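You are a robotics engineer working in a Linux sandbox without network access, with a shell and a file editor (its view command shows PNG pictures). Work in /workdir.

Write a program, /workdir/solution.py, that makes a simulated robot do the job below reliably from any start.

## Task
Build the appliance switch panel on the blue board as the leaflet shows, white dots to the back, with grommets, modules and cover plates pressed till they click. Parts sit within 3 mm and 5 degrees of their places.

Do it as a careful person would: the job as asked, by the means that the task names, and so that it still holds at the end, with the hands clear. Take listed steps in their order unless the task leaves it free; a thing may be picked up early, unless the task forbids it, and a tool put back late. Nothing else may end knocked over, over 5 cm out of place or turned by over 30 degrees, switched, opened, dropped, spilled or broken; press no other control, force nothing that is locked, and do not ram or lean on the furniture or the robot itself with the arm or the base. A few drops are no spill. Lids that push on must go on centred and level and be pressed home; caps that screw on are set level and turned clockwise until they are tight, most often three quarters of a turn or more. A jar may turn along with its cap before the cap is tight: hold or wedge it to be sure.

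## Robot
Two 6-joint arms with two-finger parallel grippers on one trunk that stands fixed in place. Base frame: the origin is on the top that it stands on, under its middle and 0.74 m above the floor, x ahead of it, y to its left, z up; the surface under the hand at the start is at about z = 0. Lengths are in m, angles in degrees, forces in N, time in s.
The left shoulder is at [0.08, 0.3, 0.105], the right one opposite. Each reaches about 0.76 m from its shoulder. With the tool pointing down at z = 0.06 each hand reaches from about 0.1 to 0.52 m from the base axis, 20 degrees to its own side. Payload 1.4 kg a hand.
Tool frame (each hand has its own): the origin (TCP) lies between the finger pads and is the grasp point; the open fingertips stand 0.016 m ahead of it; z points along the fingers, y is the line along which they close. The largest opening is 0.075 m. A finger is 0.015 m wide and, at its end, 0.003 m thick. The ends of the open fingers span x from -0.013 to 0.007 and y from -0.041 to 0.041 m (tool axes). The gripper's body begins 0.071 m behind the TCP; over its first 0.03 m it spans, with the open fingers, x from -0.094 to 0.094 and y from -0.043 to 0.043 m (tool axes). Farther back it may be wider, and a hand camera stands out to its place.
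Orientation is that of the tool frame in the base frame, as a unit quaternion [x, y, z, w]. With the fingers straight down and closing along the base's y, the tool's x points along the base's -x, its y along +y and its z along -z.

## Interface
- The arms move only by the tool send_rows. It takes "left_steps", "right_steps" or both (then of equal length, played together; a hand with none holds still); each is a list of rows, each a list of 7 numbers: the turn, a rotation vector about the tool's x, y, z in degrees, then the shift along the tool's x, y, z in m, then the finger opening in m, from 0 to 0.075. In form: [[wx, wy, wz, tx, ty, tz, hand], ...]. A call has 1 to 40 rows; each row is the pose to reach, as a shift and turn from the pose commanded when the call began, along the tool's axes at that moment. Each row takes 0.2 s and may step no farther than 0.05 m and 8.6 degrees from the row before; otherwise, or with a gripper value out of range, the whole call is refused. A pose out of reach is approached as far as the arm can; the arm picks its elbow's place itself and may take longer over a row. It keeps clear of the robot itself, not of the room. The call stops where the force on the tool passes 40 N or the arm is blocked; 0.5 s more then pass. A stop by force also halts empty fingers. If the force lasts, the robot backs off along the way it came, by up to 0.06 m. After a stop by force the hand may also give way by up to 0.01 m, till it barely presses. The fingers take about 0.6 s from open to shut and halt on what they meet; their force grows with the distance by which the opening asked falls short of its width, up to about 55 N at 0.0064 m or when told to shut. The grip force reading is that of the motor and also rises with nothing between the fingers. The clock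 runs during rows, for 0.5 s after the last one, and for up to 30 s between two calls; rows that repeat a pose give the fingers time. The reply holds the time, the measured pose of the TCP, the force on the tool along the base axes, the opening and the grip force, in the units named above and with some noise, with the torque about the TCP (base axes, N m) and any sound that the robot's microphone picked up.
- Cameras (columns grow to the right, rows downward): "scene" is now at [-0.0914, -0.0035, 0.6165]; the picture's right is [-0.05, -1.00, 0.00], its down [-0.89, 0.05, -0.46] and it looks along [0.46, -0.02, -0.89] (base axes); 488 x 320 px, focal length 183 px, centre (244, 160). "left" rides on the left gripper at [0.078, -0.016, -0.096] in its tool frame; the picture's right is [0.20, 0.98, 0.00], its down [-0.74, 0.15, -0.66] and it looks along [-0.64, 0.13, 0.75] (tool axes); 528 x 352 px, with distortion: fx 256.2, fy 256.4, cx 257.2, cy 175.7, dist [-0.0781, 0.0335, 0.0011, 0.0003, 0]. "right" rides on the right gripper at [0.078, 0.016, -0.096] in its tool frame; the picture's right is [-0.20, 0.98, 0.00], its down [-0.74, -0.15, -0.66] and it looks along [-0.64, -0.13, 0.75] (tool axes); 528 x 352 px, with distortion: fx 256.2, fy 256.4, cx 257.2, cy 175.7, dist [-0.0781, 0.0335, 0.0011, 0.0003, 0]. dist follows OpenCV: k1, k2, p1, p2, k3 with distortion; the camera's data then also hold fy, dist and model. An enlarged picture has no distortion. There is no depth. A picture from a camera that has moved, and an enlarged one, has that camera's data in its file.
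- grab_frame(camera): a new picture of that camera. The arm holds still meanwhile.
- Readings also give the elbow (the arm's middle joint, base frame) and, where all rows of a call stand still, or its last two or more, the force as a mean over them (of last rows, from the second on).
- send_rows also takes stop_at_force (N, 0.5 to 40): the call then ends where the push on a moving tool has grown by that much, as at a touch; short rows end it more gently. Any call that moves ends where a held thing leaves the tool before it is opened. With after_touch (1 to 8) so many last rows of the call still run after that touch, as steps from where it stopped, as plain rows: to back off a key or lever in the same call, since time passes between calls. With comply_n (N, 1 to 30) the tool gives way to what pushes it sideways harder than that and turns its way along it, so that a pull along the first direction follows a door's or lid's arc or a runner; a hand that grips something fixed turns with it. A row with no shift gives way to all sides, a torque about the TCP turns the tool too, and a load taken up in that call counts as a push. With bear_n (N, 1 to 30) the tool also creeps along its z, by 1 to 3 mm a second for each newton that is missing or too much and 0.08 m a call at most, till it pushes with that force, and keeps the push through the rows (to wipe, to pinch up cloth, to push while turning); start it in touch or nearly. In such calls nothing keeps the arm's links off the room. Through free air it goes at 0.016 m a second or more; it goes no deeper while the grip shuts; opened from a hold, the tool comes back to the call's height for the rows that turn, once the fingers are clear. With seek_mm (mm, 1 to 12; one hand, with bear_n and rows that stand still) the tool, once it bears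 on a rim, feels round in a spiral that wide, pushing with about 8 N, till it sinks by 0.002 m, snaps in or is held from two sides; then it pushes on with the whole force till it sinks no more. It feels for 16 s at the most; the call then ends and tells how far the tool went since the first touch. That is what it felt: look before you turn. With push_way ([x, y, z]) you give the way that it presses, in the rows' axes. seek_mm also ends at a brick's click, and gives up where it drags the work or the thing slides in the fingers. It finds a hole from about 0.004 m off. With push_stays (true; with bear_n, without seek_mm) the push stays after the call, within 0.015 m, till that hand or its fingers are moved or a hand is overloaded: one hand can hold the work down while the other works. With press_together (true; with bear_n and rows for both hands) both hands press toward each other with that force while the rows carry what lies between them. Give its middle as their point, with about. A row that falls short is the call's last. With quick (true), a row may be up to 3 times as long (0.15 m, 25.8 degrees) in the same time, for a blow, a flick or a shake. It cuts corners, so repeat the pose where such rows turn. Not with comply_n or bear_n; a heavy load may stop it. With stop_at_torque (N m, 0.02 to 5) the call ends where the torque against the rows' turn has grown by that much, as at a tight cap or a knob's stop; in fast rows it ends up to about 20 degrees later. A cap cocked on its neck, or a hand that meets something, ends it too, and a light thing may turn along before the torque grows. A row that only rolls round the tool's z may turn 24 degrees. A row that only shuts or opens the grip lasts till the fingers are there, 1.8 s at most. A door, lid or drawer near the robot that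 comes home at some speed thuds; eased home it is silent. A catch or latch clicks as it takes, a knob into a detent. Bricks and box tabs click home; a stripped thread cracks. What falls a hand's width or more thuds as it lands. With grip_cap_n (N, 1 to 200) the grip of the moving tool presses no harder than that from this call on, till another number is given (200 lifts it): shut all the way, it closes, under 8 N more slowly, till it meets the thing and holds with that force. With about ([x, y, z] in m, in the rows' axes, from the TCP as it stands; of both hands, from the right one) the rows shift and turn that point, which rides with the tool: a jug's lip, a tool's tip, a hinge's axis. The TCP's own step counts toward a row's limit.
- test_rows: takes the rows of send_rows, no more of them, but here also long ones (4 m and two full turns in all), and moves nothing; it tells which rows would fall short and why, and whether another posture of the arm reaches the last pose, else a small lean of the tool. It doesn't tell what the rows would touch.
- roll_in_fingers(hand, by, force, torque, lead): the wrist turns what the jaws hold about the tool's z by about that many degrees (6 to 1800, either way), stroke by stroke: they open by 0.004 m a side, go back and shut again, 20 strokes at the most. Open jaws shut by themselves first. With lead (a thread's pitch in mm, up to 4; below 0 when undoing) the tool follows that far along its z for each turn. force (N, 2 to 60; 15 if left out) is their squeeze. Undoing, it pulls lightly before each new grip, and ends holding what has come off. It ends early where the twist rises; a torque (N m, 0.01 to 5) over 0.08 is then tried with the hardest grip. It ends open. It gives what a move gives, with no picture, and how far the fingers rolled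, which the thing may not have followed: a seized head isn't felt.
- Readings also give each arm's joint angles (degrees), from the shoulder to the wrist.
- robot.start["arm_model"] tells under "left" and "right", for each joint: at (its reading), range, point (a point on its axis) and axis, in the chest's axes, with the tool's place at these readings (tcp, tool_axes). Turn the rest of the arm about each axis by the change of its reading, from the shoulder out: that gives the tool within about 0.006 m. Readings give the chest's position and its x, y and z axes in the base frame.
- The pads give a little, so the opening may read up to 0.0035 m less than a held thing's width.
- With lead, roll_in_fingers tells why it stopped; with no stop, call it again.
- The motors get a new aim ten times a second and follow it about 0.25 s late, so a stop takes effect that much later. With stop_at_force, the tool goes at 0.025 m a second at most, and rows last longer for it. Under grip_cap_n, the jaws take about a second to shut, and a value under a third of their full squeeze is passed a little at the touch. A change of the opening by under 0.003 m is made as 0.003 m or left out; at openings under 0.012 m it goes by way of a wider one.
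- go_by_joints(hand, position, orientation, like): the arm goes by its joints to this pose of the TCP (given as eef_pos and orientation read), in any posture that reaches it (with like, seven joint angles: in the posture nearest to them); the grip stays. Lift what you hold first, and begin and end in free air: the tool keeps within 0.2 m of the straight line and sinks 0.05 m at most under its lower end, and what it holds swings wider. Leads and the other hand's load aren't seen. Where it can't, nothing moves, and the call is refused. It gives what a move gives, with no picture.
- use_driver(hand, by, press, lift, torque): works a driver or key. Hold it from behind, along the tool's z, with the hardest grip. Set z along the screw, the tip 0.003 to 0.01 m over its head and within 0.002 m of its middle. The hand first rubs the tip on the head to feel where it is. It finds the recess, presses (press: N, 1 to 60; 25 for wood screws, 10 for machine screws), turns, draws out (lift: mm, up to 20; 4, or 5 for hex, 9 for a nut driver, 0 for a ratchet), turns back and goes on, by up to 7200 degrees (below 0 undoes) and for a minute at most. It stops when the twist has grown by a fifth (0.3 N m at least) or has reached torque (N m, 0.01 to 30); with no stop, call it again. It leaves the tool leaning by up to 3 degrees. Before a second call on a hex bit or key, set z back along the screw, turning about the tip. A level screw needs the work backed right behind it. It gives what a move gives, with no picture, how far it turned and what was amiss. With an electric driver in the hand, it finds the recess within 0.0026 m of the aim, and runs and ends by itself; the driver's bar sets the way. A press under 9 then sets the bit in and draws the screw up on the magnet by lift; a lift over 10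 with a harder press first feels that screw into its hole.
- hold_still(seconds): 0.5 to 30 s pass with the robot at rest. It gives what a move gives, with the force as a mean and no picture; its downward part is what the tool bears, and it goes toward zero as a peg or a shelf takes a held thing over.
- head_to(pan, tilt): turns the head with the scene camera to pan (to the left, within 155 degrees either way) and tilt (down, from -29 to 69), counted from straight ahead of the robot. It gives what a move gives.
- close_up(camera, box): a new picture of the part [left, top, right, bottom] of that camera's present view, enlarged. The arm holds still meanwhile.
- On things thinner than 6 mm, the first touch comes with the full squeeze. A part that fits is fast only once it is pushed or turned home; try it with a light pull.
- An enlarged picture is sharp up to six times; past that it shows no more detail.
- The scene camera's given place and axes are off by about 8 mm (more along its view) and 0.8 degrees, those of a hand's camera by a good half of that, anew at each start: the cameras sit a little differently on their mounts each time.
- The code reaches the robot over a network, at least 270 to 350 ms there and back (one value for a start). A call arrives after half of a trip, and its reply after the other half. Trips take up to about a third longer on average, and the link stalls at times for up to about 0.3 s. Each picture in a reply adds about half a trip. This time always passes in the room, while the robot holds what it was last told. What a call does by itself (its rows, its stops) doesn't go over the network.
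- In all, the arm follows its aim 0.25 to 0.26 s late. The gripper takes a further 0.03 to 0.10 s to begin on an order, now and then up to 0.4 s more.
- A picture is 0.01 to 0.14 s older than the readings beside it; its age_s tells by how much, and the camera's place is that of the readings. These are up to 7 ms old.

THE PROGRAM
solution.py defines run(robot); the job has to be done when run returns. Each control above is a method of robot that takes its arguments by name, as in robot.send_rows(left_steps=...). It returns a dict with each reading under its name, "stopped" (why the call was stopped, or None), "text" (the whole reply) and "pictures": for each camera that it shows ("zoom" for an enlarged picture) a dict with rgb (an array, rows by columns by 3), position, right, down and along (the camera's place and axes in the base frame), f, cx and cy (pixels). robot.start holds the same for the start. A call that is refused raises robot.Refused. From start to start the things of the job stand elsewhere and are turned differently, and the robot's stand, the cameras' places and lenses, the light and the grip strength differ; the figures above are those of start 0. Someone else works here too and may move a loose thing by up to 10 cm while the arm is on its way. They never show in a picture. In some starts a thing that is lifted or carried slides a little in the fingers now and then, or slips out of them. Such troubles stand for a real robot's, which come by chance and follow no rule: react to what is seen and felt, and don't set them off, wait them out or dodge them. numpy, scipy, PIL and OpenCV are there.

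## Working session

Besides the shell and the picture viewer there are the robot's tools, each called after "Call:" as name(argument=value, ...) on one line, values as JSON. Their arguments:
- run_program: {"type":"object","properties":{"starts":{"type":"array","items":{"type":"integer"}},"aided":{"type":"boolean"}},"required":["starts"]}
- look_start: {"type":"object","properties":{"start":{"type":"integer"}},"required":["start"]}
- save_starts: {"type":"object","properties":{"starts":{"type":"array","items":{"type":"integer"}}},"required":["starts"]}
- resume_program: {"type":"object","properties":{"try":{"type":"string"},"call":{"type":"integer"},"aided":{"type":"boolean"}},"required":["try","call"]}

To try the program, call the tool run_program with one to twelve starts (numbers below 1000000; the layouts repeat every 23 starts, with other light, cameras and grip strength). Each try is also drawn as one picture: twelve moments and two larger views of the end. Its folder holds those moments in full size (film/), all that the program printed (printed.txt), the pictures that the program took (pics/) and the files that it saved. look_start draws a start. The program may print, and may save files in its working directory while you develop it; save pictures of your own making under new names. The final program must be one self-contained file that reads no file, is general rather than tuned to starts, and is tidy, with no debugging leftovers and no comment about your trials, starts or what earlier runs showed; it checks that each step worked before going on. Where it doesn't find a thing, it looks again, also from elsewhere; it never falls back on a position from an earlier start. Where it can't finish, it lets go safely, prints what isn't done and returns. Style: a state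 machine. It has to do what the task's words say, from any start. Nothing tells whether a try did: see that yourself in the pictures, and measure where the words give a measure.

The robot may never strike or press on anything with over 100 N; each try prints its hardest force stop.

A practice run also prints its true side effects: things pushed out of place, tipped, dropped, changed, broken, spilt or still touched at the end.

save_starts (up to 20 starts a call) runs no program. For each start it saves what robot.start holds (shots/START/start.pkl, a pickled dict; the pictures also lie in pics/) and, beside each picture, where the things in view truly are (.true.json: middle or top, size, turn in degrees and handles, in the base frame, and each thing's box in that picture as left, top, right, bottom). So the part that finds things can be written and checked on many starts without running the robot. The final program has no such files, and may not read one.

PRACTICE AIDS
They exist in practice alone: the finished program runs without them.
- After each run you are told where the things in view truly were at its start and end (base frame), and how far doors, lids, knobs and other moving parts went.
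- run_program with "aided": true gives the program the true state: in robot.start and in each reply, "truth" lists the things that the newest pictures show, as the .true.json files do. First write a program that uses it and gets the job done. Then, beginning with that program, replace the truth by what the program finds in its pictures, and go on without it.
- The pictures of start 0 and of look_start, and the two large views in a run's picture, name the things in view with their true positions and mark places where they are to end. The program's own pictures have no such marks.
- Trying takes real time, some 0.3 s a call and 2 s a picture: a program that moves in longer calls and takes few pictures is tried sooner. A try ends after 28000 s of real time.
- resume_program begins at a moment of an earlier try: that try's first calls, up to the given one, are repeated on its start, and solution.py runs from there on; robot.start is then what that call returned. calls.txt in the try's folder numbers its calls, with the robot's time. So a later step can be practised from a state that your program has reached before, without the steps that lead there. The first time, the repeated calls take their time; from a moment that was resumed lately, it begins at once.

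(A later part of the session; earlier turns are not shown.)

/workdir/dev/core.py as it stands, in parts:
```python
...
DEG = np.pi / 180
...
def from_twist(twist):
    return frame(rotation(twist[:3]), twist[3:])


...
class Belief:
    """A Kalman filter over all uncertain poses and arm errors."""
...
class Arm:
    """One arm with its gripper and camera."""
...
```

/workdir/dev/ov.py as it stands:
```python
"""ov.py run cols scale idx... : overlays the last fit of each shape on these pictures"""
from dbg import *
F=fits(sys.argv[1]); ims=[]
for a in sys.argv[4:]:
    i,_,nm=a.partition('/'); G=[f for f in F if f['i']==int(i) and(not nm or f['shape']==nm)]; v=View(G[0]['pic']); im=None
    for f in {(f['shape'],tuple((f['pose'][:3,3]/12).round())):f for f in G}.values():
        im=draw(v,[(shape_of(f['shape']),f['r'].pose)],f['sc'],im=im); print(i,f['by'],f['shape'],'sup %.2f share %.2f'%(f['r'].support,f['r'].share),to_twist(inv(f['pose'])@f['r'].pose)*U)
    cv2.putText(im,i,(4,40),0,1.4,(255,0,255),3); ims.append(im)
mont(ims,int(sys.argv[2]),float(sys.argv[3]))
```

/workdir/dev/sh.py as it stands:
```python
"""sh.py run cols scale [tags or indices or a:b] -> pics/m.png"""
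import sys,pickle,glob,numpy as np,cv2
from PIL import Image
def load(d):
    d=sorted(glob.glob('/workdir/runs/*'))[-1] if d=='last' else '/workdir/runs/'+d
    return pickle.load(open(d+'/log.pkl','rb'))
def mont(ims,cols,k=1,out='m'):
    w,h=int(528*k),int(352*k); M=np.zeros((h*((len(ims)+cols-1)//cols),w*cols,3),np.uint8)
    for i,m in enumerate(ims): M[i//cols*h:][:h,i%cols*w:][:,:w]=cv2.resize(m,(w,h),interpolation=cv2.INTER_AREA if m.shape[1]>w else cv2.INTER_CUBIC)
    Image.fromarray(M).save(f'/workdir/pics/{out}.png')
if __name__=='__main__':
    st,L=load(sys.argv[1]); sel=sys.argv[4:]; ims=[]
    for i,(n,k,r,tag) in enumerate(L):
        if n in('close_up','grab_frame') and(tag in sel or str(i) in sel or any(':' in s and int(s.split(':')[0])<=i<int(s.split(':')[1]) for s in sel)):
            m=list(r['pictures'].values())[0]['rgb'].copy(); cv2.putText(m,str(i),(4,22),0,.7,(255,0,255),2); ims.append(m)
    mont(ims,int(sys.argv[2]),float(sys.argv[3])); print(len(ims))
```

```bash
cd /workdir && sed -n '/^\[273 /,/^\[300 /p;/^\[53 /,/^\[113 /p;/^\[599 /,$p' runs/021_start7/printed.txt | cut -c1-170
```

```text
[53 t81] insert  
     53 [ 0.05  0.03 -0.83  1.49  2.28 53.47] F [1.1 1.3 1. ] lead [-1.8  0.7 -3.5] [0.92 0.86]
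     55 [ 0.16 -0.15  0.1   0.83 -1.03 16.98] F [0.1 0.4 0.9] lead [ 0.4  0.4 -2.2] [0.95 0.86]
     57 [ 0.03  0.04  0.3  -0.48 -0.07  9.09] F [-0.4 -0.1  1.3] lead [ 0.5  0.3 -2.7] [0.94 0.88]
     59 [ 0.16  0.17  0.19 -0.05 -0.56  3.38] F [ 0.6 -0.5 -0.5] lead [ 0.7  0.3 -2.3] [0.94 0.88]
[60 t89] press  
     61 [ 0.11  0.15  0.19 -0.26 -0.25  0.76] F [1.  0.3 4.7] lead [-4.7 -0.2 -9.6] [0.92 0.89]
     63 [-0.03  0.15  0.33 -0.25 -0.23  0.56] F [-0.4  0.4  8.8] lead [ -8.    0.7 -19.2] [0.9  0.88]
   >> 64 send_rows heard: snap
     65 [-0.04  0.09  0.37 -0.22  0.19 -0.41] F [ 0.5  0.5 13.6] lead [-11.8  -0.6 -26.9] [0.91 0.88]
     67 [0.22 0.05 0.27 0.13 0.24 0.19] F [2.2 0.2 2.6] lead [-0.7  1.  -2.6] [0.94 0.88]
[68 t102] release  
[70 t107] approach black grommet side 0 lean 0 board True
[82 t122] grasp  
[85 t126] carry  open 24.6 in hand [ 0.37 -0.16  0.18  0.01 -0.08 -2.98]
[86 t132] insert  
     86 [-0.65 -0.2  -0.53 -0.07  0.91 49.14] F [1.5 0.4 0.2] lead [0.4 1.7 1. ] [0.92 0.88]
     88 [ 0.01  0.38  0.16 -1.42  0.91 20.34] F [ 0.1  0.2 -0.2] lead [-0.2  0.6 -1.2] [0.91 0.86]
     90 [ 0.23 -0.05  0.15  0.01 -0.47 17.21] F [ 0.1  0.5 -0.6] lead [ 0.2  0.5 -0.1] [0.91 0.87]
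     92 [ 0.34  0.05  0.09 -0.46 -0.09 10.76] F [0.8 0.5 0.1] lead [ 0.4  0.2 -1.8] [0.92 0.87]
     94 [ 0.08 -0.14  0.17 -0.24 -0.22  2.84] F [0.4 0.3 1.3] lead [ 0.   0.5 -1.8] [0.91 0.9 ]
[95 t143] press  
     96 [-0.16 -0.23  0.22 -0.39 -0.27  1.66] F [-0.1  0.4  5.4] lead [-3.3 -0.3 -8.7] [0.92 0.9 ]
     98 [-0.2  -0.15  0.27 -0.44 -0.24  1.6 ] F [ 0.6  0.9 11. ] lead [ -5.8  -0.4 -15.1] [0.91 0.9 ]
     100 [-0.37 -0.03  0.38 -0.51 -0.43  1.55] F [-0.2 -1.2 14.5] lead [ -9.   -1.1 -21.8] [0.9  0.89]
     102 [-0.39 -0.03  0.38 -0.49 -0.35  1.49] F [ 0.2  0.6 19.5] lead [-12.9  -1.6 -28.3] [0.9  0.89]
     104 [-0.45 -0.01  0.33 -0.24 -0.24  1.44] F [ 0.5  1.3 24.3] lead [-15.9  -2.  -34.1] [0.9  0.89]
     106 [-0.84 -0.3   0.31  1.18 -1.11 -1.23] F [-0.3  1.1 26.5] lead [-18.3  -2.1 -39. ] [0.65 0.89]
     108 [-1.15 -0.63  0.29  1.75 -1.34 -3.08] F [ 1.   1.3 31. ] lead [-21.5  -3.3 -44.6] [0.64 0.88]
     110 [-0.4  -0.25  0.35 -0.44 -0.23  2.  ] F [0.3 0.6 5.3] lead [-3.1 -0.9 -7.8] [0.51 0.89]
[111 t167] release  
[113 t172] approach steel yoke side 0 lean 0 board True
[273 t412] insert  
     273 [ 0.04  0.2   0.48  2.92  1.9  46.84] F [2.5 1.5 1.1] lead [-2.   1.2  1.4] [0.93 0.87 0.78]
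     275 [ 0.05 -0.06  0.11 -0.15 -1.23 32.67] F [ 0.1 -0.1  0.2] lead [-0.3  0.4  1. ] [0.94 0.89 0.81]
     277 [ 0.37  0.21 -0.04 -1.5   0.26 27.23] F [ 0.6  0.8 -0.7] lead [-1.1  0.1 -2.4] [0.92 0.89 0.8 ]
     279 [ 0.2   0.12 -0.09 -0.82 -0.49 23.26] F [-0.5  0.6 -0.1] lead [-0.5 -0.4 -3. ] [0.92 0.89 0.82]
     281 [-0.26 -0.23 -0.19  0.15 -0.43 17.43] F [-0.7 -0.1 -0.1] lead [-0.3 -0.4 -2.6] [0.93 0.91 0.82]
     283 [-0.05 -0.12  0.1   0.09  0.39  8.26] F [ 0.  -0.3 -0.2] lead [-0.6 -0.7 -2.5] [0.93 0.9  0.8 ]
     285 [ 0.16  0.24  0.1  -0.02 -0.43  1.72] F [0.6 0.8 1.8] lead [-0.4 -0.7 -4. ] [0.94 0.89 0.79]
[286 t428] press  
     287 [ 0.22  0.41  0.07 -0.17 -0.37  1.47] F [1.4 0.4 7.9] lead [ -4.   -0.3 -12.7] [0.93 0.89 0.79]
     289 [ 0.17  0.46  0.1  -0.14 -0.41  1.41] F [-0.8  1.3 10.2] lead [ -6.6   0.2 -19.9] [0.93 0.89 0.8 ]
     291 [ 0.15  0.47  0.1  -0.06 -0.41  1.41] F [ 0.7  0.4 16.3] lead [ -9.9   0.6 -28.4] [0.93 0.89 0.8 ]
     293 [ 0.21  0.51  0.16 -0.06 -0.42  1.18] F [ 0.9  1.5 19.8] lead [-13.6   1.1 -36.8] [0.94 0.87 0.8 ]
   >> 294 send_rows heard: snap
     295 [ 0.2   0.39  0.14 -0.4  -0.27  0.2 ] F [ 1.   1.9 23.1] lead [-18.    1.3 -44.2] [0.94 0.87 0.81]
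     297 [ 0.6   0.38  0.08 -0.23 -0.35  1.  ] F [0.6 0.9 2.4] lead [-1.6  0.3 -5. ] [0.88 0.9  0.81]
[298 t448] release  
[300 t453] approach yellow switch side 0 lean 0 board True
[599 t906] insert  
     599 [-0.74 -0.14 -0.17 -1.1  -2.29 40.05] F [1.9 1.  0. ] lead [ 1.5 -0.6  1.6] [0.89 0.86 0.7 ]
     601 [ 0.11  0.37  0.18  1.03  1.05 25.98] F [ 0.2  0.3 -0.8] lead [0.8 0.4 0.4] [0.93 0.84 0.7 ]
     603 [ 0.3   0.26  0.18  1.43  1.24 16.39] F [-0.2 -0.9 -0.8] lead [ 0.4  0.9 -0.4] [0.94 0.82 0.65]
     605 [-0.16  0.1  -0.28  0.39 -0.17 14.45] F [-2.1 -1.6 -2. ] lead [0.7 1.2 0.9] [0.94 0.71 0.69]
     607 [ 0.04  0.03 -0.26  0.05  0.98 11.19] F [ 0.6 -0.4 -1. ] lead [-0.2  1.4 -1.1] [0.91 0.98 0.67]
     609 [-0.    0.07  0.01 -0.71 -0.1   3.61] F [0.9 1.1 3. ] lead [-0.2  1.1 -4.2] [0.97 0.   0.62]
[610 t920] press  
     611 [-0.02  0.01 -0.16 -0.33 -0.28  3.56] F [0.8 0.  5.5] lead [ -5.7  -1.6 -10.4] [0.97 0.   0.64]
     613 [-0.32 -0.37 -0.05 -0.68 -0.35  0.87] F [ 0.8 -0.8  8.8] lead [-10.9  -3.8 -15.5] [0.95 0.   0.7 ]
     615 [-0.55 -0.46 -0.02 -0.85 -0.39  0.73] F [ 1.4 -0.1 12.6] lead [-16.9  -6.5 -26.7] [0.95 0.   0.7 ]
     617 [-0.83 -0.57 -0.04 -0.75 -0.38  0.25] F [ 1.7  0.1 18.2] lead [-22.8  -9.1 -35.1] [0.94 0.   0.69]
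   >> 618 send_rows heard: snap
     619 [-1.35 -0.85  0.26 -0.56 -0.16  0.26] F [ 3.3 -0.8 21.8] lead [-29.4 -11.6 -42.2] [0.94 0.   0.66]
     621 [-1.11 -0.7   0.07  0.26 -0.23  1.68] F [ 0.2 -0.5  1. ] lead [-1.   1.4 -1.6] [0.66 0.   0.77]
[622 t939] release  
[624 t943] approach brass cover side 0 lean 36 board True
[636 t960] grasp  
[639 t963] carry  open 58.6 in hand [-0.44 -0.15  0.13  0.7  -0.55 -0.14]
[640 t970] insert  
     640 [-0.25 -0.85 -0.4   4.2  -2.69 39.03] F [0.9 0.4 0.1] lead [0.9 2.4 1.4] [0.91 0.59 0.68]
     642 [ 0.21 -0.14 -0.08  0.08  1.14 25.69] F [ 0.  -0.6 -0.1] lead [0.6 2.2 0.2] [0.9  0.86 0.68]
     644 [ 0.16  0.22 -0.03 -0.17 -0.43 14.67] F [ 0.2 -0.9  0.1] lead [1.  2.1 0.9] [0.91 0.83 0.7 ]
     646 [ 0.19  0.17 -0.03 -0.07 -0.66 11.2 ] F [-0.9  0.5  1.1] lead [ 1.5  2.8 -0.7] [0.93 0.9  0.72]
     648 [ 0.4   0.34 -0.15 -0.41 -0.37 11.15] F [-1.6 -1.9  9.4] lead [  1.7   1.9 -11.4] [0.92 0.86 0.74]
[649 t981] press  
     650 [ 0.07 -0.37  0.02  0.    0.33  1.26] F [ 2.7  0.4 -0.6] lead [-8.6 -6.  -2.5] [0.89 0.   0.81]
     652 [ 0.19 -0.24 -0.04 -0.26  0.3   0.74] F [-0.7  0.8  7.6] lead [-15.2 -11.5 -18.6] [0.87 0.   0.81]
     654 [ 0.35 -0.22  0.02 -0.85  0.27  0.19] F [ 0.3 -0.3 13.5] lead [-23.2 -19.6 -27.6] [0.76 0.   0.81]
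   >> 655 send_rows heard: snap
     656 [-0.04 -0.31  0.23 -0.39 -0.06 -2.29] F [ 1.  -1.1 19. ] lead [-32.9 -26.7 -35.1] [0.71 0.   0.84]
     658 [ 0.44  0.51 -0.15 -0.63  0.84  0.2 ] F [-2.  -1.2  2.3] lead [-0.6  0.4 -2.1] [0.71 0.   0.83]
[659 t999] release  
[661 t1003] finish  
```

```bash
cd /workdir/dev && python3 ov.py 021 2 1.5 583/cover 605/cover 646/cover 658/cover
```

```text
583 fit<track cover sup 0.62 share 0.80 [-0.15 -0.    0.13 -0.98 -0.48 -0.79]
605 fit<track cover sup 0.67 share 0.83 [-0.16 -0.11 -0.03  0.05 -0.08  0.07]
646 fit<track cover sup 0.74 share 0.93 [ 0.32  1.15 -0.3  -0.22  0.38  1.49]
658 fit<track cover sup 0.82 share 0.71 [ 0.32  1.07 -0.42 -0.11  0.6   1.98]
```

View /workdir/pics/m.png

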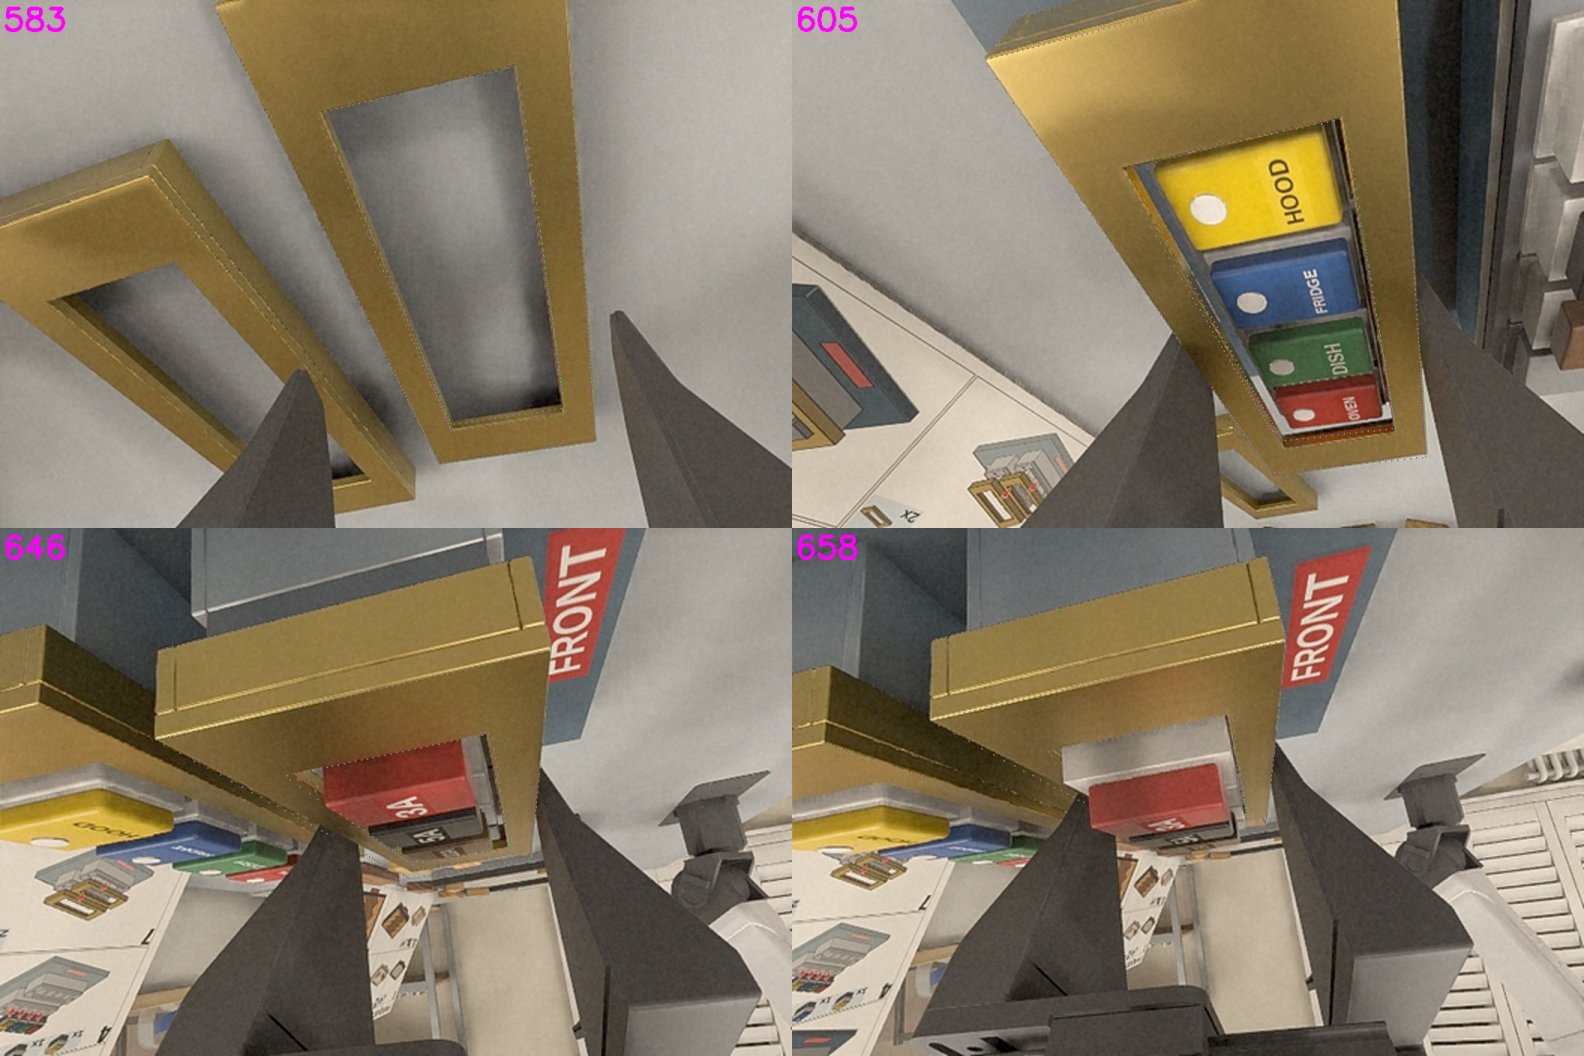

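```bash
cd /workdir && ls runs/021_start7/pics | sed -n '1,12p;600,606p'; ls runs/021_start7/pics | wc -l; du -sh runs/021_start7/*; head -12 runs/021_start7/calls.txt | cut -c1-150; cd dev && python3 - <<'E'
from dbg import *
st,L=load('021_start7')
I=[i for i,l in enumerate(L) if l[0]=='close_up']; print(I[:8],len(I))
from PIL import Image
fs=sorted(glob.glob('/workdir/runs/021_start7/pics/*zoom.png')); print(len(fs),fs[:3],fs[-1],I[-1])
print((np.array(Image.open(fs[-1]))[...,:3]==L[I[-1]][2]['pictures']['zoom']['rgb']).all())
E
```

```text
000_left.json
000_left.png
000_right.json
000_right.png
000_scene.json
000_scene.png
005_zoom.json
005_zoom.png
008_zoom.json
008_zoom.png
010_zoom.json
010_zoom.png
664_zoom.png
666_zoom.json
666_zoom.png
668_zoom.json
668_zoom.png
670_zoom.json
670_zoom.png
648
16K	runs/021_start7/calls.txt
3.3M	runs/021_start7/film
1.7M	runs/021_start7/film.png
5.4M	runs/021_start7/fits.pkl
175M	runs/021_start7/log.pkl
92M	runs/021_start7/pics
28K	runs/021_start7/printed.txt
64K	runs/021_start7/solution.py
1 3.5 s send_rows
2 7.2 s send_rows
3 8.7 s send_rows
4 9.0 s close_up
5 11.0 s send_rows
6 12.1 s send_rows
7 12.4 s close_up
8 13.6 s close_up
9 19.4 s close_up
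10 20.7 s close_up
11 21.3 s close_up
12 22.1 s close_up
[3, 6, 7, 8, 9, 10, 11, 12] 321
321 ['/workdir/runs/021_start7/pics/005_zoom.png', '/workdir/runs/021_start7/pics/008_zoom.png', '/workdir/runs/021_start7/pics/010_zoom.png'] /workdir/runs/021_start7/pics/717_zoom.png 658
True
```

```bash
cd /workdir && cp -r src src_v1 && grep -h "out of reach" runs/*/printed.txt | cut -c1-330 | sort | uniq | head -5; grep -h "heard" runs/*/printed.txt | sed 's/.*send_rows//' | cut -c1-100 | sort | uniq -c | sort -rn | head; cd dev; python3 - <<'E'
from dbg import *
for run in ('018_start3','018_start5','021_start7','015_start0','014_start0'):
    st,L=load(run)
    class R: start=st
    A=Arm(R,'right',Belief()); M=[]
    for i,(n,k,r,tag) in enumerate(L):
        if n=='send_rows' and 'right_steps' in k and not k.get('bear_n'):
            s=np.array(k['right_steps'][-1]); aim=A.aim@from_twist(np.r_[s[:3]*DEG,s[3:6]*1e3]); A.reply=r; A.aim=A.reading if r['stopped'] else aim
            if tag not in('press',): M.append(np.r_[(A.aim-A.reading)[:3,3],r['right_contact_force']])
    M=np.array(M); print(run,len(M),np.median(M,0),np.percentile(M,5,0),np.percentile(M,95,0))
E
```

```text
   >> 140 send_rows right hand out of reach, approached as far as the arm can: row 8 (row 8: the arm would meet the other arm; short by 0.008 m and 1.0 degrees) | stops so far: 4, the hardest at 44 N
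   >> 142 send_rows right hand out of reach, approached as far as the arm can: row 1 (row 1: the arm would meet the other arm; short by 0.006 m and 0.0 degrees) | stops so far: 4, the hardest at 44 N
   >> 144 send_rows right hand out of reach, approached as far as the arm can: row 1 (row 1: the arm would meet the other arm; short by 0.005 m and 0.0 degrees) | stops so far: 4, the hardest at 44 N
   >> 146 send_rows right hand out of reach, approached as far as the arm can: row 1 (row 1: the arm would meet the other arm; short by 0.007 m and 0.0 degrees) | stops so far: 4, the hardest at 44 N
   >> 148 send_rows right hand out of reach, approached as far as the arm can: row 1 (row 1: the arm would meet the other arm; short by 0.005 m and 0.0 degrees) | stops so far: 4, the hardest at 44 N
     15  heard: snap
      1  heard: pop
018_start3 10 [-0.61  0.17  0.44  0.25 -0.1  -0.25] [-0.96 -0.66 -1.08 -2.96 -1.67 -2.75] [1.49 3.47 0.96 1.37 1.01 1.17]
018_start5 9 [-0.38 -0.1   0.03 -0.1  -0.1  -0.4 ] [-1.25 -0.53 -0.81 -0.98 -0.88 -1.38] [-0.06  0.96  0.64  2.28  1.72  2.14]
021_start7 259 [-0.05  0.48 -1.16  0.2   0.    0.2 ] [-1.37 -0.85 -4.22 -2.11 -1.61 -1.4 ] [1.5  2.18 2.49 2.4  1.5  2.04]
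015_start0 71 [0.1 0.3 0.1 0.1 0.  0. ] [-1.   -0.5  -0.6  -1.   -0.65 -1.  ] [1.6  1.8  1.65 1.1  1.15 0.7 ]
014_start0 54 [ 0.27  0.39  0.5   0.05  0.   -0.05] [-1.45 -0.43 -1.51 -1.64 -0.97 -1.  ] [1.49 1.5  2.34 1.4  1.14 1.1 ]
```

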